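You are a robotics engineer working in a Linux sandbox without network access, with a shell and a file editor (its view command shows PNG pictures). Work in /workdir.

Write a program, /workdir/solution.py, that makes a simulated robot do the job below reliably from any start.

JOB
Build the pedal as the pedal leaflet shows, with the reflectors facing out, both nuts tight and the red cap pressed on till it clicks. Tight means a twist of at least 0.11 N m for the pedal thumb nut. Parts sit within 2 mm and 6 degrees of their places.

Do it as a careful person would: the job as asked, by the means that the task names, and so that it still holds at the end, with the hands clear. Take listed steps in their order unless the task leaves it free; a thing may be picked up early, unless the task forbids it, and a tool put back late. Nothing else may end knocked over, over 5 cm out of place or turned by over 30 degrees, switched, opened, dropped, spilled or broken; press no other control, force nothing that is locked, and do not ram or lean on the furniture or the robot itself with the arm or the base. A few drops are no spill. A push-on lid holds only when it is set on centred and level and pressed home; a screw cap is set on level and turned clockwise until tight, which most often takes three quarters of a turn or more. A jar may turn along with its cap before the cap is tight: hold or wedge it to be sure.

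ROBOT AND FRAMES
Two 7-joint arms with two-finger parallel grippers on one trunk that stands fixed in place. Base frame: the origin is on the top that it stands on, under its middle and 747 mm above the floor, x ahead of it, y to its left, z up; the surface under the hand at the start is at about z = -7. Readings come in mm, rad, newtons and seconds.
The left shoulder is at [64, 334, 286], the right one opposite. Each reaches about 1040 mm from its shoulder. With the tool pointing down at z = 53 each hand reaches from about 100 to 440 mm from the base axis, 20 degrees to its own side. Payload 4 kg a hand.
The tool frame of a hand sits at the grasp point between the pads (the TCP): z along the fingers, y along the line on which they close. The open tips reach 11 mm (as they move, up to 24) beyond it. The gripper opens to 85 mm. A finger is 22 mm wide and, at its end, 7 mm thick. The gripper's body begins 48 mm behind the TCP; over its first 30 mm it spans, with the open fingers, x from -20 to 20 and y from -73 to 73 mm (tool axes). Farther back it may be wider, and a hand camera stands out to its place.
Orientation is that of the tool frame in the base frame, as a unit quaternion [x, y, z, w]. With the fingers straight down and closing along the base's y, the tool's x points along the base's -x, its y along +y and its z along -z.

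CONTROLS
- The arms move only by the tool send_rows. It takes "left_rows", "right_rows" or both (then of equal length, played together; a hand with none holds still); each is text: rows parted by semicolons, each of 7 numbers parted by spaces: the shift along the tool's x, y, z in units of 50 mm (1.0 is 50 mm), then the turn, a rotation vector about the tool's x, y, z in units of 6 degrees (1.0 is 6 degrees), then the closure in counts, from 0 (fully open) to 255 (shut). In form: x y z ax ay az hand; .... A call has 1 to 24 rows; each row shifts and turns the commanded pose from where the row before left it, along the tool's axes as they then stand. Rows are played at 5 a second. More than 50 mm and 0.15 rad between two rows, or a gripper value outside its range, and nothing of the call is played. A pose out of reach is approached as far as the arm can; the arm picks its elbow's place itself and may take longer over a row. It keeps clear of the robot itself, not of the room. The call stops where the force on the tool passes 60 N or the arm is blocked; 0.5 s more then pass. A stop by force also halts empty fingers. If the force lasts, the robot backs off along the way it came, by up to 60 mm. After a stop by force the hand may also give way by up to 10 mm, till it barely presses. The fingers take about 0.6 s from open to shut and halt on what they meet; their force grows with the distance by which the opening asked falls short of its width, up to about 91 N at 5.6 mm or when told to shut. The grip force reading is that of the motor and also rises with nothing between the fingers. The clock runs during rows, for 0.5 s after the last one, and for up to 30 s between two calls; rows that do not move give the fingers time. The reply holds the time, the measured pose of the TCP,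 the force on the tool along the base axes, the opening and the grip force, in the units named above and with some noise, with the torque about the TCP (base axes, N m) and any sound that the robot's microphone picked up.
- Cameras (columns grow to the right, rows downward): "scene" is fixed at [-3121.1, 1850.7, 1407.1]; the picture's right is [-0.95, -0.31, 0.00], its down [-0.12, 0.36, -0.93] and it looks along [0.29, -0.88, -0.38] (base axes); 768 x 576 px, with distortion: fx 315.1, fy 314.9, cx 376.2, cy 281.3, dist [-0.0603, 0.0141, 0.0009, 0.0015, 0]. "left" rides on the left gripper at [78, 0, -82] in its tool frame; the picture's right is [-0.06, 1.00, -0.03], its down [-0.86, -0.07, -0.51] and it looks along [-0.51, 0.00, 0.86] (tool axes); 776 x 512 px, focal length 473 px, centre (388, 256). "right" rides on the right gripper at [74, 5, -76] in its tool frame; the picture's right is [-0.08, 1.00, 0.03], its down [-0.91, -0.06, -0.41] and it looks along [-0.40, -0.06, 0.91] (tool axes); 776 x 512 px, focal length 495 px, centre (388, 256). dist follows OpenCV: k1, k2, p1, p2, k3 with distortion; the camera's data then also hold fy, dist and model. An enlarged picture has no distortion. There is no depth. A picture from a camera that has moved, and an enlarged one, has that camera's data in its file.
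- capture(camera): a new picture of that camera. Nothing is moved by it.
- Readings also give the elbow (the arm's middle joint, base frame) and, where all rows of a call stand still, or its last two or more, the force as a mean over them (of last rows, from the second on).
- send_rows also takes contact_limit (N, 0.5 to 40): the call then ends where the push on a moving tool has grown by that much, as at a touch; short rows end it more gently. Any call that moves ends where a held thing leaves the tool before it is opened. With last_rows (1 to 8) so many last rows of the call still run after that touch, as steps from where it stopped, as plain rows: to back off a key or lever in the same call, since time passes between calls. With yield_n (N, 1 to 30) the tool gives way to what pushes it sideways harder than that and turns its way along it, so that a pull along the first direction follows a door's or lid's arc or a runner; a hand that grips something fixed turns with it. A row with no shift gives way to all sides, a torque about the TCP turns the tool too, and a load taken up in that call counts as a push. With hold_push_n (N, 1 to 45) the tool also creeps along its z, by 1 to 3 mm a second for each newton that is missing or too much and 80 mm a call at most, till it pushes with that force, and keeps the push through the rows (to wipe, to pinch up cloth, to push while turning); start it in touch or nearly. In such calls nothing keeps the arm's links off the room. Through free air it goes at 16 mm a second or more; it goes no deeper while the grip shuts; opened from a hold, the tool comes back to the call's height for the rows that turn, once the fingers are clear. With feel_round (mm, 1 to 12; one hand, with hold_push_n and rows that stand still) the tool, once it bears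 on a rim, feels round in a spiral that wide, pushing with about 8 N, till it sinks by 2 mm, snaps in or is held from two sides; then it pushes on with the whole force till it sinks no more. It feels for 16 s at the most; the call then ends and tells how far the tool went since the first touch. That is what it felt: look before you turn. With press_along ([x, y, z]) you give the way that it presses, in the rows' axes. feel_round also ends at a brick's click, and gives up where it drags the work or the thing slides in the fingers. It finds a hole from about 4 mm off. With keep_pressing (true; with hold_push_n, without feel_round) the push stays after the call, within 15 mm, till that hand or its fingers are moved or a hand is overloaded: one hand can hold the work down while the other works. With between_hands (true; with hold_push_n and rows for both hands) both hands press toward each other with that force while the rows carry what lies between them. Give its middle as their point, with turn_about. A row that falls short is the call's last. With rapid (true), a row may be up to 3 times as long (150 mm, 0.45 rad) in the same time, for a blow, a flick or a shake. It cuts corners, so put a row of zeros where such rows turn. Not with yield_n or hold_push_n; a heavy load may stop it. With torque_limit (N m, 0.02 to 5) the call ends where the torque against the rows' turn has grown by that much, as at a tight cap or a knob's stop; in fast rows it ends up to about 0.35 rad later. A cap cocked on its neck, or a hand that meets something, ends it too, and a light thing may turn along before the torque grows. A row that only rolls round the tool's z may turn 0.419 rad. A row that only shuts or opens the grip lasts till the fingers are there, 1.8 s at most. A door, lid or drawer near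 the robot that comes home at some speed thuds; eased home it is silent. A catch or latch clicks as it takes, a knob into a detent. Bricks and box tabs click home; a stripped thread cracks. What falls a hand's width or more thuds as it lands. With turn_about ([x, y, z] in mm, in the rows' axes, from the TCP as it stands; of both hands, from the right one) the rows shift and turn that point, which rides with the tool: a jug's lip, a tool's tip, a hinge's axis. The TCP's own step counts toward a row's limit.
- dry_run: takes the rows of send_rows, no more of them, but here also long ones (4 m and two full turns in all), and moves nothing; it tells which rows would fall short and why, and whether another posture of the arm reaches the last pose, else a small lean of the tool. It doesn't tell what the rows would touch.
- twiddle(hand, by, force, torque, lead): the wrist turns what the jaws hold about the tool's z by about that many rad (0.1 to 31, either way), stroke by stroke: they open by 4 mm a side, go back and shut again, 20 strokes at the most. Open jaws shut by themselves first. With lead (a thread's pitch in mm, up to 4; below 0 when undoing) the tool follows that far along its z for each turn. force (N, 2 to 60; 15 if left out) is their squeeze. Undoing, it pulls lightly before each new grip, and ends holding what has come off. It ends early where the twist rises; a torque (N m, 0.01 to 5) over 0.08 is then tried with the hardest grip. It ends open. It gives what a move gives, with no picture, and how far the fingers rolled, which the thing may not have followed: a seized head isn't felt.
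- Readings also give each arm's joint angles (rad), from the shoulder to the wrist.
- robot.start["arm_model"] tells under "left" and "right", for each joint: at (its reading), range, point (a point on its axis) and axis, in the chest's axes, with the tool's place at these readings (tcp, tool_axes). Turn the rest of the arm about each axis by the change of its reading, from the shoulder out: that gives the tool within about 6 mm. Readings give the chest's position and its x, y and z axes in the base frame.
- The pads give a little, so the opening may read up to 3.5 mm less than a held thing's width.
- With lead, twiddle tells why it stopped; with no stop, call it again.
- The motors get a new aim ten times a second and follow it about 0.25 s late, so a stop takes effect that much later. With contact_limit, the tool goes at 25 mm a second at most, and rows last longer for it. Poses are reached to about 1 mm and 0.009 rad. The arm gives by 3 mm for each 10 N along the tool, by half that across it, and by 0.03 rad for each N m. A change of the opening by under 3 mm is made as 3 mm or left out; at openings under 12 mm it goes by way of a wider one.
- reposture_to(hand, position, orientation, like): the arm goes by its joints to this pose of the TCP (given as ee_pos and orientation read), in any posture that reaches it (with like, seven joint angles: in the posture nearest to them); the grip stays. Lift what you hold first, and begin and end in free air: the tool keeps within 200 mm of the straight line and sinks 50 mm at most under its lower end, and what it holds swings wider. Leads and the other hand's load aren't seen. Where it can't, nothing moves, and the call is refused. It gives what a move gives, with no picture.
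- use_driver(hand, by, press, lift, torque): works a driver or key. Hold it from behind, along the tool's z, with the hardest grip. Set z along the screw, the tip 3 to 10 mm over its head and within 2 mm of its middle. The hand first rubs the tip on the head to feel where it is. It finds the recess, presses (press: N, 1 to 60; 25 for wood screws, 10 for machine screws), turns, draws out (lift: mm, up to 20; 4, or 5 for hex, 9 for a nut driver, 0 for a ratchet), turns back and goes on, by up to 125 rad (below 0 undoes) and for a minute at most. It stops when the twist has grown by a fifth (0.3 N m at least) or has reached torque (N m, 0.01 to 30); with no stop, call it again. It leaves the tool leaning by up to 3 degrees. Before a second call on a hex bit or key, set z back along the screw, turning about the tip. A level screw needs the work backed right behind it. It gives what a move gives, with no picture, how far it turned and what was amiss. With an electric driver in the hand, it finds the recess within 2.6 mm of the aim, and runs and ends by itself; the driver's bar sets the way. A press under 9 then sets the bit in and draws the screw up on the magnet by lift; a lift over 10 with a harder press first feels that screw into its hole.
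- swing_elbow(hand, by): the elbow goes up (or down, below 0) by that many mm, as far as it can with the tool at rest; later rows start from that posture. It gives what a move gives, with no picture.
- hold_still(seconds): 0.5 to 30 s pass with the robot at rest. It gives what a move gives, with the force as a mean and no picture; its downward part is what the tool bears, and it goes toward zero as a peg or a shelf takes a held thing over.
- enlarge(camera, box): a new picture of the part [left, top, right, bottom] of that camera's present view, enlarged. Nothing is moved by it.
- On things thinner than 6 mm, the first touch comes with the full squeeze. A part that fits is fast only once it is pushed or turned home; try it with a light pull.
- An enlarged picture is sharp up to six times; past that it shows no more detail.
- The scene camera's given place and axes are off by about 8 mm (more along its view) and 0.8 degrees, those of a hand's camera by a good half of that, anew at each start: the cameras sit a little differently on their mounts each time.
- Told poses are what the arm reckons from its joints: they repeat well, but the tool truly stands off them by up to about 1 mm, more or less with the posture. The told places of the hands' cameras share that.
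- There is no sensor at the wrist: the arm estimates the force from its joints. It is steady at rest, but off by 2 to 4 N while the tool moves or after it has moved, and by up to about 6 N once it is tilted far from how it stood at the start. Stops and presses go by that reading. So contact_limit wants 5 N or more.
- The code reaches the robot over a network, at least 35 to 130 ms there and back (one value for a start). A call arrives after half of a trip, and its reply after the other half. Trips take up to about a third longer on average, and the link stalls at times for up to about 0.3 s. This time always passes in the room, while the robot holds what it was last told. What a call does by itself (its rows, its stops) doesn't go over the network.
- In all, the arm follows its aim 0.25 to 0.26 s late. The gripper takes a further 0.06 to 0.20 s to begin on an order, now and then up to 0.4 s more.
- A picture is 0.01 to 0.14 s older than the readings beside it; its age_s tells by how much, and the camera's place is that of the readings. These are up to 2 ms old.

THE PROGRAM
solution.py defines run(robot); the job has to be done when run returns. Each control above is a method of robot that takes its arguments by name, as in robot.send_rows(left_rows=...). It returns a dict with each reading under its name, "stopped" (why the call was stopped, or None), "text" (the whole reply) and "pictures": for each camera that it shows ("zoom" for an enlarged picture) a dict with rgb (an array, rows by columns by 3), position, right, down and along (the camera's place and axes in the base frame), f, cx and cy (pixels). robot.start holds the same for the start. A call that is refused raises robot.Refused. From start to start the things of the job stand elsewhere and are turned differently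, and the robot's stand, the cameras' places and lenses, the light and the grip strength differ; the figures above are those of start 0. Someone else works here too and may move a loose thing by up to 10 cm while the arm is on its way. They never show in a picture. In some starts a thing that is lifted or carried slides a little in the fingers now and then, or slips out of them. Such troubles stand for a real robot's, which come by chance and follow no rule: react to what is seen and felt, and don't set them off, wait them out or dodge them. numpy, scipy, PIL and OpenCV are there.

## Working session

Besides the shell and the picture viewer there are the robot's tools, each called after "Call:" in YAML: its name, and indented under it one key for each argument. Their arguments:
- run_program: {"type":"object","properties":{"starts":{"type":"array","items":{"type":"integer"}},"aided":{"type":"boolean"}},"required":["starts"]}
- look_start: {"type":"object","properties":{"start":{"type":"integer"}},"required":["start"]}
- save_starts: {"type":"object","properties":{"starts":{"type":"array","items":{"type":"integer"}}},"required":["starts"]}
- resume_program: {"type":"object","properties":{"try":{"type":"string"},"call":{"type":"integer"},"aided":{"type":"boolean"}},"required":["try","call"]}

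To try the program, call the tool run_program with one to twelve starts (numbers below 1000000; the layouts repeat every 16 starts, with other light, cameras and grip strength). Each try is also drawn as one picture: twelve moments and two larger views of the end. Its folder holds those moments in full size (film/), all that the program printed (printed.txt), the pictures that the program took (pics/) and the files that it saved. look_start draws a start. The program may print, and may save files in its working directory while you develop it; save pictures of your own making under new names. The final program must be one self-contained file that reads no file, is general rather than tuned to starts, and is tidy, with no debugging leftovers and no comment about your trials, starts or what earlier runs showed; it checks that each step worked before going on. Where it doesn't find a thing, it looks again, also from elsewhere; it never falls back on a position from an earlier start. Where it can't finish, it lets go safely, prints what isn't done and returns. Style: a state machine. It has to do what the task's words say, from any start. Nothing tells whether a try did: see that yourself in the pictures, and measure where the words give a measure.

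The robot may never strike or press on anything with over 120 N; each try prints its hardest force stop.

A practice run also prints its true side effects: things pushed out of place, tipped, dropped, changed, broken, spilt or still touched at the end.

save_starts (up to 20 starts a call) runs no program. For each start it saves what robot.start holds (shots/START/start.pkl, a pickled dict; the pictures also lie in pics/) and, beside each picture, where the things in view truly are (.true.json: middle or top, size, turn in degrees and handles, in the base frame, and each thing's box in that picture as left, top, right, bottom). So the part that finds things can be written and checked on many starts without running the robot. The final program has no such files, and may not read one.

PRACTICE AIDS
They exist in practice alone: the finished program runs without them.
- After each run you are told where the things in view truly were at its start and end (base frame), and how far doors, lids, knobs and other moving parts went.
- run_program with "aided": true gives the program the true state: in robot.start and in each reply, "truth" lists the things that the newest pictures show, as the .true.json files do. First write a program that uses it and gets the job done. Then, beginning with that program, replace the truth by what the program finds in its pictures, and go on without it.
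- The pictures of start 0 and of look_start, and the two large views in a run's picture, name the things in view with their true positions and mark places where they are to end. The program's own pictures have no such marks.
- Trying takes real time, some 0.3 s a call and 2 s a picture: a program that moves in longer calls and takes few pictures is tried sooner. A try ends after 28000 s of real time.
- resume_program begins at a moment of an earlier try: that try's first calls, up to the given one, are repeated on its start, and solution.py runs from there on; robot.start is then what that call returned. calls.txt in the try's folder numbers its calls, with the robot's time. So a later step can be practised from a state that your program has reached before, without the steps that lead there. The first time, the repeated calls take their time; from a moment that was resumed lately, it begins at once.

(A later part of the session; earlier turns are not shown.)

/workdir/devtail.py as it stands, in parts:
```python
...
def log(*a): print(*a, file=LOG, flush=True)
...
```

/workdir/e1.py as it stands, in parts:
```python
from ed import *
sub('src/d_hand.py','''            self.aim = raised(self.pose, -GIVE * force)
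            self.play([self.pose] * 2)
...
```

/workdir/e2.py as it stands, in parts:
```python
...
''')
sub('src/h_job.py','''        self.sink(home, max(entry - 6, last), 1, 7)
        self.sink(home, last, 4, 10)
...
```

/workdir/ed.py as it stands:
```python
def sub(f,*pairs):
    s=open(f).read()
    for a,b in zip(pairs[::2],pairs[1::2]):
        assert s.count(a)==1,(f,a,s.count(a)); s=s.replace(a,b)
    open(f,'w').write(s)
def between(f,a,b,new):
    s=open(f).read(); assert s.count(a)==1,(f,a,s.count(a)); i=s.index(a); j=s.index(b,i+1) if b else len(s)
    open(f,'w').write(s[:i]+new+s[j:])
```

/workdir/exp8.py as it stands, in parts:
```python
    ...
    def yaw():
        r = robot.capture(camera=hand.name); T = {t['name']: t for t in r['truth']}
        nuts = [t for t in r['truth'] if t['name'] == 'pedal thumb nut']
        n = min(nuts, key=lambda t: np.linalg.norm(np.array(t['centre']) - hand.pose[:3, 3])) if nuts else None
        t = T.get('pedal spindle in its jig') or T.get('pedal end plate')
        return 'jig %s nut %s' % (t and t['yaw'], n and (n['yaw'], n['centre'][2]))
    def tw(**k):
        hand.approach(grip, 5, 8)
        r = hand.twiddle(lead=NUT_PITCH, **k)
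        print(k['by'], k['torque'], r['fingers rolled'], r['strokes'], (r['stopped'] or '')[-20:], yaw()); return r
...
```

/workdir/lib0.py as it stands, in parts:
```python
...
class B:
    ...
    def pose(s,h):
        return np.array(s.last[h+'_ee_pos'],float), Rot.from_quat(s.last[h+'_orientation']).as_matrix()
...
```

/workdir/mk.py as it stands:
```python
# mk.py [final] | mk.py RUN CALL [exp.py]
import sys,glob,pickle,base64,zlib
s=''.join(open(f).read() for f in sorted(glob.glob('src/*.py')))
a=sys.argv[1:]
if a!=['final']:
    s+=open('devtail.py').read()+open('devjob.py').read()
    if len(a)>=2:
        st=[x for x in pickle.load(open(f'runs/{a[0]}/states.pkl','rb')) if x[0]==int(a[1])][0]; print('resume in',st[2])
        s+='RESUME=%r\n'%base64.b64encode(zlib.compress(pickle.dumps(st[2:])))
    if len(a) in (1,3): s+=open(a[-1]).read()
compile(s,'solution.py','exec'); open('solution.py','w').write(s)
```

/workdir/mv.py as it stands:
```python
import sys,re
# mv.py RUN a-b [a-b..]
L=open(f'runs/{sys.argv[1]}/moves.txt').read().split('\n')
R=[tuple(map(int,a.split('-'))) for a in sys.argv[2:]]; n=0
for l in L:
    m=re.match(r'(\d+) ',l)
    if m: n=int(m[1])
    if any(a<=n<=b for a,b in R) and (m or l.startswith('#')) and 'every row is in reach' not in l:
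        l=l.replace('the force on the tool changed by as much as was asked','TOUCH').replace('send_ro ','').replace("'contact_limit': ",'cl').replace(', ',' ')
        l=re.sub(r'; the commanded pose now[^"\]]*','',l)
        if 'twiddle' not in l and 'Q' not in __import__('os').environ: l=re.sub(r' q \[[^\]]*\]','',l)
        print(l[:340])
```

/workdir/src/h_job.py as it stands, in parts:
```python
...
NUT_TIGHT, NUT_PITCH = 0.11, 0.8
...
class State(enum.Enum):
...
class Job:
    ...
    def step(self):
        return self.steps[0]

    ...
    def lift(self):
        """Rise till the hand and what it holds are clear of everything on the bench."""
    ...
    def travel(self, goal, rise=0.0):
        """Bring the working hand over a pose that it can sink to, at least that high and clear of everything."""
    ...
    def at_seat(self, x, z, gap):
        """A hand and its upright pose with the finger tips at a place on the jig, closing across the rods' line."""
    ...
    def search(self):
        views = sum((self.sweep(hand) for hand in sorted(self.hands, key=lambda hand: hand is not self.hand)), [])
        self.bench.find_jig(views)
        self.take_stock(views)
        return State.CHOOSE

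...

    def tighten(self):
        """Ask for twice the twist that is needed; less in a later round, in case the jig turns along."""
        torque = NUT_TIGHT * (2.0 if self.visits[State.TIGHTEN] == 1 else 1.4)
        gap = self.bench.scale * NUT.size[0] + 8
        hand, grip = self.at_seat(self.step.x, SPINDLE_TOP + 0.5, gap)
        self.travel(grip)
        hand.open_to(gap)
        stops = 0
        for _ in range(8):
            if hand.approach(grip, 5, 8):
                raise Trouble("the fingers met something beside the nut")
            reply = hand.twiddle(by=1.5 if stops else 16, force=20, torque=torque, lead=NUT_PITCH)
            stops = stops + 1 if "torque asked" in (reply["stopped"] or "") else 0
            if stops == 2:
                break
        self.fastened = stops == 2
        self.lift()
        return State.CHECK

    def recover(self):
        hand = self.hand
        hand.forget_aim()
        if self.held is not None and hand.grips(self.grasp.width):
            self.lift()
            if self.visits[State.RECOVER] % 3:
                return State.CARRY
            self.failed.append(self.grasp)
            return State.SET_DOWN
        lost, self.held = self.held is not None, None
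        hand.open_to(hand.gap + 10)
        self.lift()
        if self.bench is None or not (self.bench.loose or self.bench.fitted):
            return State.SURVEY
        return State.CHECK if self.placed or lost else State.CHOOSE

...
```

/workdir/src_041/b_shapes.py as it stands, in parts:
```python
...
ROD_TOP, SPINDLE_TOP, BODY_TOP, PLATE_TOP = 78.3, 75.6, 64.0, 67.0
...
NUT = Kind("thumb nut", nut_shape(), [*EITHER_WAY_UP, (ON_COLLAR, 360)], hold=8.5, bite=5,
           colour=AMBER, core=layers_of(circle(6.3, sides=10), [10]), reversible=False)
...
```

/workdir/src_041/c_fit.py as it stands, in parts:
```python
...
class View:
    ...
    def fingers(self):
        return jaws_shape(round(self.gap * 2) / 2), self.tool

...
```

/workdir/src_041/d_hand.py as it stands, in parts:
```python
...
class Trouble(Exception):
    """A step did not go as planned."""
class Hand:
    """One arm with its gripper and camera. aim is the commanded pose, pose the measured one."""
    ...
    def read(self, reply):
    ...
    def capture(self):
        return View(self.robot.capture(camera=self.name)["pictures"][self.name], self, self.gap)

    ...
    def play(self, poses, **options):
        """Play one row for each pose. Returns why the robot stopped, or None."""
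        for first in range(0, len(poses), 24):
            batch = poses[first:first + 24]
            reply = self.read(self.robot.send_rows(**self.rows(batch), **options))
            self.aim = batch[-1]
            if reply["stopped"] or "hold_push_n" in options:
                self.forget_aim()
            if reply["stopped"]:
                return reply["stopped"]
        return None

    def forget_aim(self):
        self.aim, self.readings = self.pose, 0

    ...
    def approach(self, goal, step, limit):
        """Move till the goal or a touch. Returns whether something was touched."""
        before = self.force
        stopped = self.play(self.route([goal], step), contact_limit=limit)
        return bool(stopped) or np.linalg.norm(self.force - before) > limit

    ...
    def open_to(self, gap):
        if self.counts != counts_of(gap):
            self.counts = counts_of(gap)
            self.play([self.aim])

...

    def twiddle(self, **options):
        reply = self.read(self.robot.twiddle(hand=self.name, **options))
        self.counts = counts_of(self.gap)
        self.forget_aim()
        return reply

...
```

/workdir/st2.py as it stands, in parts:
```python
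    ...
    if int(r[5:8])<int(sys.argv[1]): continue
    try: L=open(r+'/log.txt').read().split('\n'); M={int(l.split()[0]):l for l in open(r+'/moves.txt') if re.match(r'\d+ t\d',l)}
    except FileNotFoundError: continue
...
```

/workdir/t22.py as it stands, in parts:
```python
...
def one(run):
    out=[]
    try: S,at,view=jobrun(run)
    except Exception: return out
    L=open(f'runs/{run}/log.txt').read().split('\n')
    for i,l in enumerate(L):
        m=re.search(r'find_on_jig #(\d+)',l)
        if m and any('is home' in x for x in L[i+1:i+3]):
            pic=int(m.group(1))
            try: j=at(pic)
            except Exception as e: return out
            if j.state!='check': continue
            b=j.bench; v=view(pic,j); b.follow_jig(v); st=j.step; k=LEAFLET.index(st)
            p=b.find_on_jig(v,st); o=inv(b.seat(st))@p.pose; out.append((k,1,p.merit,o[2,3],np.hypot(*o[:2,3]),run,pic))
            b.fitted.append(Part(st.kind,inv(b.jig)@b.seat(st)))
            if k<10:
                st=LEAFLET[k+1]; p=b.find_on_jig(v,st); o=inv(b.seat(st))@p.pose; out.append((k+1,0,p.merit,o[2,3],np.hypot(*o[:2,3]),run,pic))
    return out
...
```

Call:
resume_program:
  try: "046_start139"
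  call: 267
  aided: true

```text
start 139: the program ran to its end; ended at 799 s after 179 calls; force stops 0; side effects: none; picture: runs/051_start139/film.png
truly, at the start (base frame, mm): pedal reflector middle [303.0, 343.0, 31.0], turned 80.0 degrees; pedal reflector middle [297.0, 222.0, 31.0], turned 103.0 degrees; pedal leaflet middle [531.0, -237.0, 119.0], turned -96.0 degrees; cassette leaflet middle [588.0, 284.0, 119.0], turned -92.0 degrees; pedal board middle [268.0, 63.0, 4.0], turned -92.0 degrees; pedal spindle in its jig middle [216.0, 64.0, 58.0], turned -92.0 degrees
truly, at the end (base frame, mm): pedal barrel middle [216.0, 64.0, 71.0], turned 4.0 degrees; rubber tread block middle [218.0, 92.0, 71.0], turned 87.0 degrees; pedal reflector middle [218.0, 101.0, 70.0], turned 87.0 degrees; rubber tread block middle [215.0, 36.0, 71.0], turned -93.0 degrees; pedal reflector middle [214.0, 27.0, 70.0], turned 86.0 degrees; pedal end plate middle [216.0, 64.0, 103.0], turned 87.0 degrees; pedal thumb nut middle [215.0, 37.0, 111.0], turned -45.0 degrees; pedal spindle in its jig middle [216.0, 64.0, 58.0], turned -93.0 degrees; pedal board middle [268.0, 63.0, 4.0], turned -92.0 degrees; hub in its jig middle [352.0, 61.0, -160.0], turned -92.0 degrees; pedal leaflet middle [531.0, -237.0, 119.0], turned -96.0 degrees; cassette board middle [401.0, 59.0, -230.0], turned -92.0 degrees; cassette leaflet middle [588.0, 284.0, 119.0], turned -92.0 degrees
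jig -92.0 nut (24.0, 115.0)
16 0.06 16.005 6  jig -92.0 nut (-176.0, 113.0)
16 0.06 16.005 6  jig -92.0 nut (-12.0, 111.0)
16 0.06 4.503 4 the torque asked for jig -92.0 nut (60.0, 111.0)
0 open -0.03 shut 0.2 turned -0.02 -0.02 -0.06 opened 0.08 0.08 jig -92.0 nut (52.0, 111.0)
1 open 0.1 shut 0.04 turned 0.24 -0.03 0.01 opened 0.0 0.01 jig -92.0 nut (40.0, 111.0)
2 open 0.13 shut 0.16 turned 0.1 0.07 -0.03 opened -0.08 -0.08 jig -92.0 nut (29.0, 111.0)
3 open -0.07 shut 0.01 turned 0.26 0.05 -0.05 opened -0.11 -0.11 jig -92.0 nut (16.0, 111.0)
4 open 0.12 shut 0.02 turned 0.21 0.06 0.06 opened -0.04 -0.03 jig -92.0 nut (6.0, 111.0)
5 open -0.01 shut 0.02 turned 0.37 -0.07 0.0 opened -0.02 -0.02 jig -92.0 nut (-6.0, 111.0)
6 open 0.03 shut 0.09 turned 0.81 0.35 0.17 opened 0.06 0.06 jig -92.0 nut (-10.0, 111.0)
7 open 0.15 shut -0.02 turned 0.82 0.43 0.19 opened -0.06 -0.07 jig -92.0 nut (-16.0, 111.0)
8 open -0.12 shut 0.1 turned 0.23 0.2 0.26 opened 0.02 0.02 jig -92.0 nut (-25.0, 111.0)
9 open 0.1 shut 0.25 turned 0.17 0.03 -0.08 opened 0.05 0.06 jig -93.0 nut (-34.0, 111.0)
10 open 0.12 shut 0.07 turned 0.52 0.03 0.2 opened -0.1 -0.09 jig -93.0 nut (-35.0, 111.0)
11 open -0.03 shut -0.1 turned 0.26 0.04 0.01 opened 0.01 0.0 jig -93.0 nut (-39.0, 111.0)
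12 open -0.05 shut 0.0 turned 0.28 0.31 0.1 opened 0.03 0.03 jig -93.0 nut (-40.0, 111.0)
13 open 0.11 shut -0.03 turned 0.2 0.21 -0.06 opened -0.11 -0.11 jig -93.0 nut (-40.0, 111.0)
14 open 0.16 shut 0.14 turned 0.32 0.25 0.12 opened 0.11 0.12 jig -93.0 nut (-45.0, 111.0)
```

```bash
cd /workdir && python3 - <<'EOF'
from ed import *
between('src/h_job.py','    def tighten(self):','    def recover(self):','''    def tighten(self):
        """Spin the nut down till it begins to bear. Finish in strokes too short to swing the jig round,
        till twice the twist that is needed has been felt two times running."""
        gap = self.bench.scale * NUT.size[0] + 8
        hand, grip = self.at_seat(self.step.x, SPINDLE_TOP + 0.5, gap)

        def resists(angle, torque):
            if hand.approach(grip, 5, 8):
                raise Trouble("the fingers met something beside the nut")
            return hand.twiddle(by=angle, force=20, torque=torque, lead=NUT_PITCH)

        self.fastened = False
        self.travel(grip)
        hand.open_to(gap)
        for share in (0.55, 0.7, 1.0):
            if self.fastened or not any(resists(16, share * NUT_TIGHT) for _ in range(7)):
                break
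            self.fastened = any(resists(0.3, 2 * NUT_TIGHT) and resists(0.3, 2 * NUT_TIGHT) for _ in range(8))
        self.lift()
        return State.CHECK

''')
sub('src/d_hand.py','''    def twiddle(self, **options):
        reply''','''    def twiddle(self, **options):
        """Turn what stands between the fingers. Returns whether it resisted with the torque asked for."""
        reply''','''        self.forget_aim()
        return reply
''','''        self.forget_aim()
        return "torque asked" in (reply["stopped"] or "")
''')
EOF
grep -n "def recover" src/h_job.py; sed -n '/def tighten/,/def recover/p' src/h_job.py | tail -8; python3 mk.py 047_start123460 377
```

```text
511:    def recover(self):
        for share in (0.55, 0.7, 1.0):
            if self.fastened or not any(resists(16, share * NUT_TIGHT) for _ in range(7)):
                break
            self.fastened = any(resists(0.3, 2 * NUT_TIGHT) and resists(0.3, 2 * NUT_TIGHT) for _ in range(8))
        self.lift()
        return State.CHECK

    def recover(self):
resume in tighten
```

Call:
resume_program:
  try: "047_start123460"
  call: 377
  aided: false

```text
start 123460: the program ran to its end; ended at 1360 s after 63 calls; force stops 0; side effects: none; picture: runs/052_start123460/film.png
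truly, at the start (base frame, mm): pedal barrel middle [349.0, -406.0, 36.0], turned -65.0 degrees; rubber tread block middle [185.0, 114.0, 36.0], turned -176.0 degrees; dust cap middle [319.0, -371.0, 11.0], turned -45.0 degrees; cassette leaflet middle [586.0, 147.0, 123.0], turned -93.0 degrees; pedal leaflet middle [538.0, -325.0, 123.0], turned -88.0 degrees; pedal board middle [263.0, -69.0, 7.0], turned -93.0 degrees; pedal spindle in its jig middle [209.0, -66.0, 63.0], turned -93.0 degrees; bicycle bell middle [778.0, -89.0, 41.0], turned -22.0 degrees
truly, at the end (base frame, mm): pedal barrel middle [204.0, -65.0, 75.0], turned 28.0 degrees; rubber tread block middle [198.0, -93.0, 75.0], turned -102.0 degrees; rubber tread block middle [210.0, -36.0, 75.0], turned 78.0 degrees; pedal reflector middle [212.0, -28.0, 74.0], turned 78.0 degrees; pedal end plate middle [204.0, -65.0, 108.0], turned 78.0 degrees; pedal thumb nut middle [210.0, -38.0, 116.0], turned 119.0 degrees; pedal thumb nut middle [198.0, -91.0, 116.0], turned -51.0 degrees; dust cap middle [204.0, -65.0, 117.0], turned 48.0 degrees
check: the jig was not where it had been
The second thumb nut is home.
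The red cap is home.
The pedal is built.
```

```bash
cd /workdir && cat > tw.py <<'EOF'
import sys,re,glob
# tw.py PREFIX: the twiddles of each run, with the jig's yaw at each check
for d in sorted(glob.glob(f'runs/{sys.argv[1]}*')):
    out=[]
    for l in open(d+'/moves.txt'):
        if l.startswith('# TIGHTEN'): out.append('|')
        m=re.search(r"twiddle.*'by': ([\d.]+).*rolled: ([\d.-]+)",l)
        if m: out.append(('%.0f' if m[1]=='16' else '%.2f')%float(m[2])+('!' if 'torque asked' in l else '?' if 'stopped' in l else '')+('CRACK' if 'crack' in l else ''))
    y=[float(v) for v in re.findall(r'follow_jig.*?yaw(-?[\d.]+)',open(d+'/log.txt').read())]
    print(d[5:],' '.join(out).replace(' 0.',' .'),'| yaw %.0f..%.0f'%(y[0],y[-1]))
EOF
python3 tw.py 052; python3 mk.py 047_start345678 379
```

```text
052_start123460 | 15 8 8 7! .30 .30 .30 .00! .02! | yaw -97..-102
resume in tighten
```

Call:
resume_program:
  try: "047_start345678"
  call: 379
  aided: false

```text
start 345678: the program ran to its end; ended at 1099 s after 91 calls; force stops 0; side effects: none; picture: runs/053_start345678/film.png
truly, at the start (base frame, mm): rubber tread block middle [396.0, 271.0, 34.0], turned -92.0 degrees; pedal end plate middle [332.0, -151.0, 17.0], turned -107.0 degrees; dust cap middle [412.0, -171.0, 0.0], turned -61.0 degrees; cassette leaflet middle [619.0, 270.0, 125.0], turned -95.0 degrees; pedal leaflet middle [565.0, -219.0, 125.0], turned -101.0 degrees; pedal board middle [288.0, 65.0, 6.0], turned -95.0 degrees; pedal spindle in its jig middle [237.0, 69.0, 60.0], turned -95.0 degrees
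truly, at the end (base frame, mm): pedal barrel middle [242.0, 69.0, 73.0], turned 99.0 degrees; rubber tread block middle [249.0, 97.0, 73.0], turned 76.0 degrees; pedal reflector middle [232.0, 33.0, 72.0], turned -106.0 degrees; rubber tread block middle [234.0, 42.0, 73.0], turned -105.0 degrees; pedal reflector middle [251.0, 105.0, 72.0], turned -102.0 degrees; pedal end plate middle [242.0, 69.0, 104.0], turned -105.0 degrees; pedal thumb nut middle [248.0, 94.0, 112.0], turned -145.0 degrees; pedal thumb nut middle [235.0, 44.0, 112.0], turned -124.0 degrees; dust cap middle [242.0, 69.0, 112.0], turned -128.0 degrees
check: the jig was not where it had been
The first thumb nut is home.
The second thumb nut is home.
The red cap is home.
The pedal is built.
```

```bash
cd /workdir && python3 tw.py 053
```

```text
053_start345678 | 16 13 3! .30 .12! .02! | 16 16 1! .10! .04! | yaw -97..-105
```

```bash
cd /workdir && sed -n 150,166p runs/047_start345678/log.txt | cut -c1-170; python3 mv.py 047_start345678 370-384 | cut -c1-200; cat > exp9.py <<'EOF'

def experiment(job, robot):
    tw0 = Hand.twiddle
    def yaw(hand):
        r = robot.capture(camera=hand.name); T = {t['name']: t for t in r['truth']}
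        nuts = [t for t in r['truth'] if t['name'] == 'pedal thumb nut']
        n = min(nuts, key=lambda t: np.linalg.norm(np.array(t['centre']) - hand.pose[:3, 3])) if nuts else None
        t = T.get('pedal spindle in its jig') or T.get('pedal end plate')
        return 'jig %s %s nut %s' % (t and t['yaw'], t and t['centre'], n and (n['yaw'], n['centre'][2]))
    def tw(hand, **k):
        f = hand.force.copy(); r = tw0(hand, **k); print(k['by'], hand.reply['fingers rolled'], r, yaw(hand)); return r
    Hand.twiddle = tw
    print(yaw(job.hand)); job.tighten()
EOF
python3 mk.py 047_start345678 379 exp9.py
```

```text
    confirm #70 0.1s thumb nut m0.60 [ 277.12 -138.88    4.37] yaw-0.0 tilt[0. 0.] moved[ 0.  -0.9  0. ]
  >> pick: the thumb nut slipped out as it was lifted
RECOVER first thumb nut call 356 t597
CHOOSE first thumb nut call 357 t598
INSPECT first thumb nut call 357 t598
    study #73 2.5s thumb nut m0.76 [ 275.91 -139.53    4.57] yaw0.0 tilt[0. 0.]
PICK first thumb nut call 364 t605
    plan left [ 275.91 -139.53   31.62] head-105 pitch-0 w17.2 open29 cost1 seat pur8.7
    confirm #74 0.1s thumb nut m0.66 [ 275.7  -139.35    4.57] yaw0.0 tilt[-0.  0.] moved[-0.2  0.2  0. ]
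CARRY first thumb nut call 372 t620
    follow_jig #76 0.1s jig m0.55 [237.24  68.52  42.87] yaw-94.6 tilt[0. 0.] sz-0.002
    find_in_hand #76 0.1s thumb nut m0.78 d[0.35 0.05 0.4 ] r[0.04 0.23 0.  ] sz-0.013
INSERT first thumb nut call 375 t622
TIGHTEN first thumb nut call 379 t628
CHECK first thumb nut call 393 t797
    follow_jig #77 0.1s jig m0.25 [241.33  68.59  42.89] yaw-97.3 tilt[0. 0.] sz-0.002
    find_jig #79 0.8s [241.02  67.99  42.59] yaw-104.8 tilt[ 0. -0.]
370 t616 l 6 168 {cl8} [276.4 -139.4 31.2] F [-0.2 -0.6 -0.2] g 28.6 0.0 
371 t617 l 1 216  [276.4 -139.3 31.1] F [0.0 -0.6 -0.3] g 17.7 44.1 
372 t620 l 10 216  [276.0 -139.1 160.5] F [1.2 -1.5 -1.6] g 17.7 43.9 
# CARRY
374 t622 l 7 216  [235.8 43.0 160.3] F [0.1 -1.6 -0.8] g 17.7 44.6 
375 enlarge pic 76
# INSERT
376 t623 l 3 216  [235.5 42.8 147.0] F [-0.9 -1.7 -1.2] g 17.7 43.9 
377 t626 l 11 216 {cl7} [235.5 42.5 136.1] F [-0.4 -2.7 0.2] g 17.7 44.1 
378 t627 l 1 180  [235.6 42.8 136.1] F [-0.1 -1.4 1.0] g 25.2 0.0 
379 t628 l 3 180  [235.3 42.9 158.8] F [0.5 -0.8 -0.3] g 25.5 0.0 
# TIGHTEN
381 t630 l 3 180  [235.2 42.9 158.6] F [0.3 -0.9 -0.3] g 25.2 0.0 
382 t630 l 1 179  [235.3 42.9 158.6] F [0.3 -0.8 -0.2] g 25.2 0.1 
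383 t632 l 5 179 {cl8} [235.7 42.8 137.3] F [0.7 -1.1 -0.7] g 25.5 0.0 
384 t693 twiddle l 1  {'by': 16 'force': 20 'torque': 0.22 'lead': 0.8} [234.6 42.2 135.9] F [1.1 -0.3 0.3] g 25.8 0.0 q [ 0.14  0.85 -1.45  2.1   0.97  1.15  3.03] ['fingers rolled: 16.005' 'strokes:
resume in tighten
```

Call:
resume_program:
  try: "047_start345678"
  call: 379
  aided: true

```text
start 345678: the program ran to its end; ended at 833 s after 31 calls; force stops 0; side effects: none; picture: runs/054_start345678/film.png
truly, at the start (base frame, mm): rubber tread block middle [396.0, 271.0, 34.0], turned -92.0 degrees; pedal end plate middle [332.0, -151.0, 17.0], turned -107.0 degrees; dust cap middle [412.0, -171.0, 0.0], turned -61.0 degrees; cassette leaflet middle [619.0, 270.0, 125.0], turned -95.0 degrees; pedal leaflet middle [565.0, -219.0, 125.0], turned -101.0 degrees; pedal board middle [288.0, 65.0, 6.0], turned -95.0 degrees; pedal spindle in its jig middle [237.0, 69.0, 60.0], turned -95.0 degrees
truly, at the end (base frame, mm): pedal reflector middle [231.0, 32.0, 72.0], turned -104.0 degrees; rubber tread block middle [234.0, 41.0, 73.0], turned -104.0 degrees; pedal end plate middle [241.0, 68.0, 104.0], turned -103.0 degrees; pedal thumb nut middle [121.0, -67.0, 0.0], turned 31.0 degrees; pedal thumb nut middle [234.0, 43.0, 112.0], turned -123.0 degrees; pedal spindle in its jig middle [240.0, 68.0, 60.0], turned -103.0 degrees; pedal board middle [288.0, 65.0, 6.0], turned -95.0 degrees; pedal leaflet middle [565.0, -219.0, 125.0], turned -101.0 degrees; cassette board middle [421.0, 55.0, -228.0], turned -95.0 degrees; cassette leaflet middle [619.0, 270.0, 125.0], turned -95.0 degrees
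jig -94.0 [237.0, 68.0, 60.0] nut (-8.0, 116.0)
16 16.005 False jig -94.0 [237.0, 68.0, 60.0] nut (155.0, 114.0)
16 16.005 False jig -95.0 [237.0, 68.0, 60.0] nut (-43.0, 112.0)
16 0.035 True jig -95.0 [237.0, 68.0, 60.0] nut (-63.0, 112.0)
0.3 0.297 False jig -95.0 [237.0, 68.0, 60.0] nut (-81.0, 112.0)
0.3 0.297 False jig -95.0 [237.0, 68.0, 60.0] nut (-98.0, 112.0)
0.3 0.297 False jig -95.0 [237.0, 68.0, 60.0] nut (-115.0, 112.0)
0.3 0.017 True jig -101.0 [239.0, 68.0, 60.0] nut (-121.0, 112.0)
0.3 0.035 True jig -103.0 [240.0, 68.0, 60.0] nut (-123.0, 112.0)
```

```bash
cd /workdir && python3 mk.py && awk 'length>120{print FILENAME": "FNR}' src/*.py
```

```text
(no output)
```

Call:
run_program:
  starts: [7000,7001,7002,7003,7004,7005,7006,7007,7008,7010,7012,7014]
  aided: false

```text
start 7000: the program ran to its end; ended at 1218 s after 384 calls; force stops 0; side effects: none; picture: runs/055_start7000/film.png
truly, at the start (base frame, mm): rubber tread block middle [323.0, 113.0, 35.0], turned 78.0 degrees; pedal end plate middle [307.0, -276.0, 18.0], turned -108.0 degrees; pedal leaflet middle [515.0, -352.0, 123.0], turned -83.0 degrees; cassette leaflet middle [583.0, 153.0, 123.0], turned -92.0 degrees; pedal board middle [260.0, -64.0, 7.0], turned -92.0 degrees; pedal spindle in its jig middle [209.0, -62.0, 61.0], turned -92.0 degrees; bicycle bell middle [775.0, -111.0, 43.0], turned 25.0 degrees
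truly, at the end (base frame, mm): pedal bearing middle [210.0, -62.0, 100.0], turned 128.0 degrees; pedal bearing middle [209.0, -62.0, 47.0], turned 69.0 degrees; pedal barrel middle [209.0, -61.0, 73.0], turned -126.0 degrees; rubber tread block middle [211.0, -34.0, 73.0], turned 89.0 degrees; pedal reflector middle [209.0, -99.0, 72.0], turned 90.0 degrees; rubber tread block middle [209.0, -90.0, 73.0], turned -90.0 degrees; pedal reflector middle [211.0, -26.0, 72.0], turned 89.0 degrees; pedal end plate middle [210.0, -62.0, 104.0], turned -92.0 degrees; pedal thumb nut middle [209.0, -88.0, 112.0], turned 127.0 degrees; pedal thumb nut middle [210.0, -36.0, 112.0], turned -46.0 degrees; dust cap middle [210.0, -62.0, 113.0], turned -141.0 degrees
The lower bearing is home.
The barrel is home.
The upper bearing is home.
The first tread block is home.
The second tread block is home.
check: the first reflector stands 2.0 mm high
The first reflector is home.
The second reflector is home.
The end plate is home.
The first thumb nut is home.
pick: the thumb nut is no longer under the fingers
The second thumb nut is home.
The red cap is home.
The pedal is built.

start 7001: the program ran to its end; ended at 1290 s after 543 calls; force stops 0; side effects: none; picture: runs/055_start7001/film.png
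truly, at the start (base frame, mm): rubber tread block middle [113.0, 93.0, 25.0], turned -111.0 degrees; pedal reflector middle [302.0, 212.0, 35.0], turned 78.0 degrees; rubber tread block middle [379.0, -175.0, 25.0], turned 152.0 degrees; pedal reflector middle [285.0, 138.0, 35.0], turned 99.0 degrees; pedal leaflet middle [515.0, -321.0, 130.0], turned -97.0 degrees; cassette leaflet middle [586.0, 136.0, 130.0], turned -95.0 degrees; pedal board middle [253.0, -66.0, 7.0], turned -95.0 degrees; pedal spindle in its jig middle [201.0, -61.0, 62.0], turned -95.0 degrees; cycling jersey middle [887.0, -361.0, 27.0], its own corners (two of the hem, then the upper outer ends) [[826.0, -542.0, 22.0], [915.0, -551.0, 22.0], [818.0, -390.0, 28.0], [947.0, -413.0, 23.0]], the middle of its top edge [872.0, -515.0, 20.0], 29% lying open
truly, at the end (base frame, mm): pedal bearing middle [202.0, -61.0, 103.0], turned -24.0 degrees; pedal barrel middle [202.0, -61.0, 75.0], turned 14.0 degrees; rubber tread block middle [199.0, -90.0, 75.0], turned -94.0 degrees; pedal reflector middle [205.0, -24.0, 74.0], turned 84.0 degrees; rubber tread block middle [204.0, -33.0, 75.0], turned 84.0 degrees; pedal reflector middle [199.0, -99.0, 74.0], turned -94.0 degrees; pedal end plate middle [202.0, -62.0, 107.0], turned -95.0 degrees; pedal thumb nut middle [204.0, -35.0, 115.0], turned -125.0 degrees; pedal thumb nut middle [199.0, -88.0, 115.0], turned -39.0 degrees; dust cap middle [202.0, -62.0, 116.0], turned -126.0 degrees
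The lower bearing is home.
The barrel is home.
The upper bearing is home.
The first tread block is home.
The second tread block is home.
pick: the reflector slipped out as it was lifted
The first reflector is home.
The second reflector is home.
carry: the left arm was stopped on its way: stopped in row 9 (left hand): the held thing left the tool; the commanded pose is now the measured one
check: the end plate is not on the jig
The end plate is home.
The first thumb nut is home.
The second thumb nut is home.
The red cap is home.
The pedal is built.

start 7002: the program ran to its end; ended at 1033 s after 390 calls; force stops 1, the hardest at 84 N; side effects: none; picture: runs/055_start7002/film.png
truly, at the start (base frame, mm): pedal thumb nut middle [438.0, -80.0, -2.0], turned 160.0 degrees; pedal leaflet middle [572.0, -254.0, 114.0], turned -94.0 degrees; cassette leaflet middle [595.0, 245.0, 114.0], turned -90.0 degrees; pedal board middle [280.0, 17.0, 4.0], turned -90.0 degrees; pedal spindle in its jig middle [226.0, 17.0, 62.0], turned -90.0 degrees
truly, at the end (base frame, mm): pedal bearing middle [225.0, 17.0, 47.0], turned 72.0 degrees; pedal bearing middle [225.0, 17.0, 104.0], turned -108.0 degrees; pedal barrel middle [225.0, 17.0, 75.0], turned -129.0 degrees; rubber tread block middle [225.0, -13.0, 75.0], turned -90.0 degrees; pedal reflector middle [225.0, -22.0, 74.0], turned 89.0 degrees; rubber tread block middle [225.0, 47.0, 75.0], turned 90.0 degrees; pedal reflector middle [226.0, 57.0, 74.0], turned 91.0 degrees; pedal end plate middle [225.0, 17.0, 109.0], turned 90.0 degrees; pedal thumb nut middle [225.0, 45.0, 117.0], turned 1.0 degrees; pedal thumb nut middle [225.0, -11.0, 117.0], turned -139.0 degrees; dust cap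 middle [225.0, 17.0, 118.0], turned 60.0 degrees
The lower bearing is home.
The barrel is home.
check: the upper bearing stands 4.6 mm high
The upper bearing is home.
The first tread block is home.
The second tread block is home.
The first reflector is home.
The second reflector is home.
pick: the fingers closed to 20.2 mm, not on the end plate
The end plate is home.
The first thumb nut is home.
The second thumb nut is home.
The red cap is home.
The pedal is built.

start 7003: the program ran to its end; ended at 1094 s after 371 calls; force stops 0; side effects: none; picture: runs/055_start7003/film.png
truly, at the start (base frame, mm): pedal reflector middle [303.0, 343.0, 31.0], turned 80.0 degrees; pedal reflector middle [297.0, 222.0, 31.0], turned 103.0 degrees; pedal leaflet middle [531.0, -237.0, 119.0], turned -96.0 degrees; cassette leaflet middle [588.0, 284.0, 119.0], turned -92.0 degrees; pedal board middle [268.0, 63.0, 4.0], turned -92.0 degrees; pedal spindle in its jig middle [216.0, 64.0, 58.0], turned -92.0 degrees
truly, at the end (base frame, mm): pedal bearing middle [216.0, 65.0, 98.0], turned -116.0 degrees; pedal bearing middle [216.0, 64.0, 44.0], turned -111.0 degrees; pedal barrel middle [216.0, 64.0, 71.0], turned -1.0 degrees; rubber tread block middle [217.0, 93.0, 71.0], turned 88.0 degrees; pedal reflector middle [217.0, 102.0, 70.0], turned 88.0 degrees; rubber tread block middle [215.0, 36.0, 71.0], turned -92.0 degrees; pedal reflector middle [215.0, 28.0, 70.0], turned 88.0 degrees; pedal end plate middle [215.0, 65.0, 103.0], turned 88.0 degrees; pedal thumb nut middle [215.0, 38.0, 111.0], turned 58.0 degrees; pedal thumb nut middle [216.0, 91.0, 111.0], turned -92.0 degrees; dust cap middle [216.0, 65.0, 111.0], turned -61.0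 degrees
The lower bearing is home.
The barrel is home.
The upper bearing is home.
The first tread block is home.
The second tread block is home.
The first reflector is home.
check: the second reflector stands 2.3 mm high
The second reflector is home.
The end plate is home.
The first thumb nut is home.
The second thumb nut is home.
The red cap is home.
The pedal is built.

start 7004: the program ran to its end; ended at 1213 s after 417 calls; force stops 0; side effects: none; picture: runs/055_start7004/film.png
truly, at the start (base frame, mm): rubber tread block middle [99.0, 25.0, 28.0], turned 100.0 degrees; pedal leaflet middle [501.0, -310.0, 125.0], turned -90.0 degrees; cassette leaflet middle [565.0, 156.0, 125.0], turned -92.0 degrees; pedal board middle [241.0, -61.0, 11.0], turned -92.0 degrees; pedal spindle in its jig middle [188.0, -58.0, 66.0], turned -92.0 degrees; bicycle bell middle [774.0, -89.0, 46.0], turned 30.0 degrees
truly, at the end (base frame, mm): pedal bearing middle [189.0, -58.0, 107.0], turned -108.0 degrees; pedal bearing middle [189.0, -59.0, 52.0], turned -19.0 degrees; pedal barrel middle [189.0, -59.0, 79.0], turned -56.0 degrees; rubber tread block middle [190.0, -29.0, 79.0], turned 89.0 degrees; pedal reflector middle [188.0, -96.0, 78.0], turned -92.0 degrees; rubber tread block middle [188.0, -87.0, 79.0], turned -92.0 degrees; pedal reflector middle [190.0, -20.0, 78.0], turned -91.0 degrees; pedal end plate middle [189.0, -59.0, 112.0], turned -92.0 degrees; pedal thumb nut middle [190.0, -32.0, 120.0], turned 164.0 degrees; pedal thumb nut middle [188.0, -86.0, 120.0], turned -120.0 degrees; dust cap middle [189.0, -59.0, 121.0], turned 45.0 degrees
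The lower bearing is home.
The barrel is home.
The upper bearing is home.
The first tread block is home.
The second tread block is home.
The first reflector is home.
check: the second reflector stands 2.2 mm high
The second reflector is home.
The end plate is home.
The first thumb nut is home.
pick: the fingers closed to 14.1 mm, not on the thumb nut
The second thumb nut is home.
The red cap is home.
The pedal is built.

start 7005: the program ran to its end; ended at 981 s after 372 calls; force stops 0; side effects: none; picture: runs/055_start7005/film.png
truly, at the start (base frame, mm): pedal bearing middle [200.0, -187.0, 16.0], turned 87.0 degrees; pedal bearing middle [203.0, -255.0, 16.0], turned -92.0 degrees; pedal barrel middle [199.0, -394.0, 25.0], turned -11.0 degrees; rubber tread block middle [294.0, 211.0, 36.0], turned -178.0 degrees; pedal reflector middle [254.0, 246.0, 35.0], turned 80.0 degrees; rubber tread block middle [140.0, -81.0, 25.0], turned 114.0 degrees; pedal reflector middle [269.0, 173.0, 35.0], turned 91.0 degrees; pedal end plate middle [338.0, -249.0, 18.0], turned -103.0 degrees; pedal thumb nut middle [377.0, -236.0, 12.0], turned 122.0 degrees; dust cap middle [331.0, -388.0, 1.0], turned 174.0 degrees; pedal board middle [266.0, -29.0, 7.0], turned -87.0 degrees; pedal spindle in its jig middle [213.0, -32.0, 63.0], turned -87.0 degrees; pedal leaflet middle [583.0, -237.0, 119.0], turned -92.0 degrees; cassette leaflet middle [569.0, 214.0, 119.0], turned -87.0 degrees
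truly, at the end (base frame, mm): pedal bearing middle [213.0, -32.0, 103.0], turned 79.0 degrees; pedal bearing middle [213.0, -31.0, 48.0], turned -121.0 degrees; pedal barrel middle [213.0, -31.0, 76.0], turned -17.0 degrees; rubber tread block middle [215.0, -60.0, 76.0], turned -88.0 degrees; pedal reflector middle [211.0, 7.0, 75.0], turned 92.0 degrees; rubber tread block middle [212.0, -2.0, 76.0], turned 93.0 degrees; pedal reflector middle [215.0, -69.0, 75.0], turned 91.0 degrees; pedal end plate middle [213.0, -31.0, 108.0], turned -88.0 degrees; pedal thumb nut middle [212.0, -4.0, 117.0], turned -171.0 degrees; pedal thumb nut middle [214.0, -58.0, 117.0], turned -76.0 degrees; dust cap middle [213.0, -31.0, 117.0], turned -9.0 degrees
The lower bearing is home.
The barrel is home.
The upper bearing is home.
The first tread block is home.
The second tread block is home.
The first reflector is home.
The second reflector is home.
The end plate is home.
The first thumb nut is home.
The second thumb nut is home.
The red cap is home.
The pedal is built.

start 7006: the program ran to its end; ended at 1123 s after 465 calls; force stops 0; side effects: none; picture: runs/055_start7006/film.png
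truly, at the start (base frame, mm): rubber tread block middle [396.0, 271.0, 34.0], turned -92.0 degrees; pedal reflector middle [337.0, 338.0, 33.0], turned 86.0 degrees; rubber tread block middle [351.0, 273.0, 34.0], turned 97.0 degrees; pedal reflector middle [325.0, 240.0, 33.0], turned -94.0 degrees; pedal end plate middle [332.0, -151.0, 17.0], turned -107.0 degrees; pedal thumb nut middle [277.0, -139.0, 11.0], turned 19.0 degrees; dust cap middle [412.0, -171.0, 0.0], turned -61.0 degrees; cassette leaflet middle [619.0, 270.0, 125.0], turned -95.0 degrees; pedal board middle [288.0, 65.0, 6.0], turned -95.0 degrees; pedal spindle in its jig middle [237.0, 69.0, 60.0], turned -95.0 degrees; pedal leaflet middle [565.0, -219.0, 125.0], turned -101.0 degrees
truly, at the end (base frame, mm): pedal bearing middle [237.0, 69.0, 99.0], turned -141.0 degrees; pedal bearing middle [237.0, 69.0, 46.0], turned -121.0 degrees; pedal barrel middle [237.0, 69.0, 73.0], turned 139.0 degrees; rubber tread block middle [240.0, 97.0, 73.0], turned 84.0 degrees; rubber tread block middle [235.0, 41.0, 73.0], turned -94.0 degrees; pedal reflector middle [235.0, 32.0, 72.0], turned -94.0 degrees; pedal end plate middle [238.0, 68.0, 104.0], turned -95.0 degrees; pedal thumb nut middle [239.0, 95.0, 112.0], turned -122.0 degrees; pedal thumb nut middle [235.0, 43.0, 112.0], turned -169.0 degrees; dust cap middle [237.0, 69.0, 112.0], turned -95.0 degrees
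The lower bearing is home.
carry: the left arm was stopped on its way: stopped in row 9 (left hand): the held thing left the tool; the commanded pose is now the measured one
check: the barrel is not on the jig
The barrel is home.
pick: the bearing slipped out as it was lifted
The upper bearing is home.
The first tread block is home.
The second tread block is home.
The first reflector is home.
The second reflector is home.
The end plate is home.
The first thumb nut is home.
The second thumb nut is home.
The red cap is home.
The pedal is built.

start 7007: the program ran to its end; ended at 1028 s after 603 calls; force stops 0; side effects: none; picture: runs/055_start7007/film.png
truly, at the start (base frame, mm): rubber tread block middle [362.0, -40.0, 41.0], turned 91.0 degrees; rubber tread block middle [265.0, -349.0, 41.0], turned 66.0 degrees; pedal end plate middle [317.0, -437.0, 23.0], turned -65.0 degrees; pedal thumb nut middle [377.0, -426.0, 6.0], turned 156.0 degrees; dust cap middle [295.0, -507.0, 17.0], turned 2.0 degrees; pedal leaflet middle [532.0, -517.0, 136.0], turned -94.0 degrees; cassette leaflet middle [581.0, 4.0, 136.0], turned -91.0 degrees; pedal board middle [264.0, -221.0, 12.0], turned -91.0 degrees; pedal spindle in its jig middle [211.0, -220.0, 67.0], turned -91.0 degrees
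truly, at the end (base frame, mm): pedal bearing middle [220.0, -221.0, 52.0], turned 134.0 degrees; pedal barrel middle [220.0, -220.0, 80.0], turned 4.0 degrees; rubber tread block middle [230.0, -194.0, 80.0], turned 70.0 degrees; pedal reflector middle [208.0, -256.0, 79.0], turned 71.0 degrees; rubber tread block middle [211.0, -247.0, 80.0], turned -109.0 degrees; pedal reflector middle [233.0, -186.0, 79.0], turned 69.0 degrees; pedal end plate middle [221.0, -220.0, 112.0], turned 70.0 degrees; pedal thumb nut middle [211.0, -246.0, 120.0], turned 111.0 degrees; pedal thumb nut middle [377.0, -426.0, 6.0], turned 156.0 degrees; dust cap middle [295.0, -507.0, 17.0], turned 2.0 degrees
pick: the left arm fell short of its aim
The lower bearing is home.
The barrel is home.
The upper bearing is home.
The first tread block is home.
The second tread block is home.
The first reflector is home.
The second reflector is home.
The end plate is home.
check: the left arm can't follow the planned way
check: the left arm can't follow the planned way
check: the left arm can't follow the planned way
check: the left arm can't follow the planned way
check: the left arm can't follow the planned way
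check: the left arm can't follow the planned way
check: the left arm can't follow the planned way
check: the left arm can't follow the planned way
check: the left arm can't follow the planned way
check: the left arm can't follow the planned way
check: the left arm can't follow the planned way
check: the left arm can't follow the planned way
check: the left arm can't follow the planned way
check: the left arm can't follow the planned way
check: the left arm can't follow the planned way
check: the left arm can't follow the planned way
check: the left arm can't follow the planned way
check: the left arm can't follow the planned way
check: the left arm can't follow the planned way
check: the left arm can't follow the planned way
check: the left arm can't follow the planned way
check: the left arm can't follow the planned way
check: the left arm can't follow the planned way
check: the left arm can't follow the planned way
check: the left arm can't follow the planned way
check: the left arm can't follow the planned way
check: the left arm can't follow the planned way
check: the left arm can't follow the planned way
Not done: first thumb nut, second thumb nut, red cap

start 7008: the program ran to its end; ended at 1386 s after 494 calls; force stops 0; side effects: none; picture: runs/055_start7008/film.png
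truly, at the start (base frame, mm): pedal barrel middle [321.0, -398.0, 37.0], turned -140.0 degrees; pedal end plate middle [345.0, -324.0, 18.0], turned -96.0 degrees; pedal thumb nut middle [390.0, -350.0, 12.0], turned 82.0 degrees; cassette leaflet middle [552.0, 156.0, 117.0], turned -85.0 degrees; pedal leaflet middle [570.0, -291.0, 117.0], turned -88.0 degrees; bicycle bell middle [805.0, -67.0, 43.0], turned 53.0 degrees; bicycle bell lever middle [824.0, -41.0, 44.0], turned to -0.0 degrees (shut 0.0, open 35.0); pedal board middle [260.0, -101.0, 7.0], turned -85.0 degrees
truly, at the end (base frame, mm): pedal bearing middle [206.0, -106.0, 105.0], turned -108.0 degrees; pedal bearing middle [206.0, -106.0, 49.0], turned -99.0 degrees; pedal barrel middle [206.0, -106.0, 77.0], turned -27.0 degrees; rubber tread block middle [208.0, -136.0, 77.0], turned -85.0 degrees; pedal reflector middle [202.0, -67.0, 76.0], turned 95.0 degrees; rubber tread block middle [203.0, -76.0, 77.0], turned 95.0 degrees; pedal reflector middle [209.0, -145.0, 76.0], turned 95.0 degrees; pedal end plate middle [206.0, -107.0, 110.0], turned -85.0 degrees; pedal thumb nut middle [208.0, -134.0, 119.0], turned 151.0 degrees; pedal thumb nut middle [203.0, -79.0, 119.0], turned 105.0 degrees; dust cap middle [206.0, -106.0, 120.0], turned 6.0 degrees
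truly, parts that move: bicycle bell lever turns from 0 (shut) to 35 (open) degrees: -0 at the start, -0 to -0 on the way, -0 at the end
The lower bearing is home.
The barrel is home.
The upper bearing is home.
The first tread block is home.
The second tread block is home.
The first reflector is home.
The second reflector is home.
The end plate is home.
The first thumb nut is home.
pick: the left arm can't follow the planned way
The second thumb nut is home.
The red cap is home.
The pedal is built.

start 7010: the program ran to its end; ended at 942 s after 352 calls; force stops 0; side effects: none; picture: runs/055_start7010/film.png
truly, at the start (base frame, mm): pedal reflector middle [317.0, 360.0, 32.0], turned 85.0 degrees; pedal reflector middle [307.0, 277.0, 32.0], turned 80.0 degrees; pedal leaflet middle [615.0, -170.0, 123.0], turned -90.0 degrees; cassette leaflet middle [609.0, 312.0, 123.0], turned -90.0 degrees; pedal board middle [294.0, 84.0, 5.0], turned -90.0 degrees; pedal spindle in its jig middle [243.0, 84.0, 58.0], turned -90.0 degrees
truly, at the end (base frame, mm): pedal bearing middle [243.0, 84.0, 44.0], turned -107.0 degrees; pedal bearing middle [243.0, 83.0, 97.0], turned 82.0 degrees; pedal barrel middle [243.0, 84.0, 70.0], turned 21.0 degrees; rubber tread block middle [243.0, 112.0, 70.0], turned 90.0 degrees; rubber tread block middle [243.0, 56.0, 70.0], turned -90.0 degrees; pedal reflector middle [243.0, 47.0, 70.0], turned 90.0 degrees; pedal end plate middle [243.0, 84.0, 101.0], turned -91.0 degrees; pedal thumb nut middle [243.0, 110.0, 109.0], turned -73.0 degrees; pedal thumb nut middle [243.0, 58.0, 109.0], turned 24.0 degrees; dust cap middle [243.0, 84.0, 110.0], turned 44.0 degrees
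The lower bearing is home.
The barrel is home.
The upper bearing is home.
The first tread block is home.
The second tread block is home.
The first reflector is home.
The second reflector is home.
The end plate is home.
The first thumb nut is home.
The second thumb nut is home.
The red cap is home.
The pedal is built.

start 7012: the program ran to its end; ended at 1569 s after 565 calls; force stops 0; side effects: none; picture: runs/055_start7012/film.png
truly, at the start (base frame, mm): pedal barrel middle [349.0, -406.0, 36.0], turned -65.0 degrees; pedal end plate middle [313.0, -293.0, 18.0], turned 87.0 degrees; dust cap middle [319.0, -371.0, 11.0], turned -45.0 degrees; cassette leaflet middle [586.0, 147.0, 123.0], turned -93.0 degrees; pedal leaflet middle [538.0, -325.0, 123.0], turned -88.0 degrees; bicycle bell middle [778.0, -89.0, 41.0], turned -22.0 degrees; pedal board middle [263.0, -69.0, 7.0], turned -93.0 degrees; pedal spindle in its jig middle [209.0, -66.0, 63.0], turned -93.0 degrees; bicycle bell middle [894.0, -31.0, 41.0], turned -35.0 degrees; bicycle bell middle [901.0, -132.0, 41.0], turned -2.0 degrees
truly, at the end (base frame, mm): pedal bearing middle [209.0, -66.0, 103.0], turned 6.0 degrees; pedal barrel middle [209.0, -66.0, 75.0], turned 36.0 degrees; rubber tread block middle [208.0, -95.0, 75.0], turned -93.0 degrees; pedal reflector middle [211.0, -27.0, 74.0], turned -93.0 degrees; rubber tread block middle [211.0, -36.0, 75.0], turned 87.0 degrees; pedal reflector middle [208.0, -104.0, 74.0], turned 87.0 degrees; pedal end plate middle [209.0, -66.0, 108.0], turned 87.0 degrees; pedal thumb nut middle [211.0, -39.0, 116.0], turned 145.0 degrees; pedal thumb nut middle [208.0, -93.0, 116.0], turned -25.0 degrees; dust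 cap middle [209.0, -66.0, 117.0], turned 57.0 degrees
The lower bearing is home.
The barrel is home.
The upper bearing is home.
carry: the right arm was stopped on its way: stopped in row 7 (right hand): the held thing left the tool; the commanded pose is now the measured one
check: the first tread block is not on the jig
The first tread block is home.
The second tread block is home.
The first reflector is home.
The second reflector is home.
The end plate is home.
The first thumb nut is home.
pick: the thumb nut slipped out as it was lifted
The second thumb nut is home.
The red cap is home.
The pedal is built.

start 7014: the program ran to its end; ended at 1010 s after 377 calls; force stops 0; side effects: none; picture: runs/055_start7014/film.png
truly, at the start (base frame, mm): rubber tread block middle [456.0, 158.0, 25.0], turned -167.0 degrees; pedal reflector middle [363.0, 262.0, 36.0], turned 83.0 degrees; pedal reflector middle [333.0, 178.0, 36.0], turned 72.0 degrees; pedal end plate middle [338.0, -238.0, 19.0], turned 76.0 degrees; pedal thumb nut middle [410.0, -213.0, 1.0], turned 60.0 degrees; cassette leaflet middle [646.0, 187.0, 133.0], turned -97.0 degrees; pedal leaflet middle [545.0, -294.0, 133.0], turned -97.0 degrees; pedal board middle [308.0, -6.0, 8.0], turned -97.0 degrees; pedal spindle in its jig middle [255.0, 0.0, 64.0], turned -97.0 degrees
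truly, at the end (base frame, mm): pedal bearing middle [256.0, 0.0, 104.0], turned -131.0 degrees; pedal bearing middle [256.0, 0.0, 49.0], turned -114.0 degrees; pedal barrel middle [256.0, 0.0, 77.0], turned 58.0 degrees; rubber tread block middle [259.0, 29.0, 77.0], turned 83.0 degrees; pedal reflector middle [260.0, 38.0, 76.0], turned 83.0 degrees; rubber tread block middle [253.0, -29.0, 77.0], turned -97.0 degrees; pedal reflector middle [252.0, -38.0, 76.0], turned 83.0 degrees; pedal end plate middle [256.0, 0.0, 109.0], turned 84.0 degrees; pedal thumb nut middle [253.0, -27.0, 117.0], turned 135.0 degrees; pedal thumb nut middle [259.0, 27.0, 117.0], turned 127.0 degrees; dust cap middle [256.0, 0.0, 118.0], turned -139.0 degrees
The lower bearing is home.
The barrel is home.
The upper bearing is home.
The first tread block is home.
The second tread block is home.
The first reflector is home.
The second reflector is home.
The end plate is home.
The first thumb nut is home.
The second thumb nut is home.
pick: the fingers met something on their way to the red cap
The red cap is home.
The pedal is built.
```

```bash
cd /workdir && python3 tw.py 055; grep -c "heard: snap" runs/055_*/moves.txt | tr '\n' ' ' | sed 's/runs\/055_start//g; s/\/moves.txt//g'
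```

```text
055_start7000 | 8 8 8 7! .30 .12! .02! | 10 9 8 4! .30 .30 .30 .30 .02! .30 .00! .00! | yaw -92..-92
055_start7001 | 16 14! .30 .30 .30 .30 .30 .30 .30 .30 1! .02! .04! | 16 16 2! .30 .30 .02! .04! | yaw -95..-95
055_start7002 | 16 16 2! .30 .04! .02! | 16 16 2! .30 .02! .00! | yaw -90..-90
055_start7003 | 10 9 9 8! .30 .30 .02! .00! | 16 16 4! .30 .02! .10! | yaw -92..-92
055_start7004 | 16 16 6! .30 .30 .30 .30 .02! .02! | 15 10 8 4! .30 .30 .30 .30 .30 .30 .02! .00! | yaw -92..-92
055_start7005 | 16 16 1! .30 .04! .02! | 16 16 1! .30 .02! .04! | yaw -87..-87
055_start7006 | 16 16 1! .30 .30 .02! .10! | 16 16 1! .30 .02! .04! | yaw -94..-94
055_start7007 | 16 16 1! .02! .04! | yaw -91..-89
055_start7008 | 16 15! .30 .02! .02! | 11 9 9 4! .04! .30 .02! .10! | yaw -85..-85
055_start7010 | 16 15! .30 .02! .04! | 16 15! .30 .02! .02! | yaw -90..-90
055_start7012 | 8 8 8 8 4! .30 .10! .10! | 16 16 6! .30 .30 .02! .02! | yaw -93..-93
055_start7014 | 16 16 6! .30 .02! .02! | 16 16 6! .02! .02! | yaw -96..-96
7000:1 7001:1 7002:1 7003:1 7004:1 7005:1 7006:1 7007:0 7008:1 7010:1 7012:1 7014:1 
```

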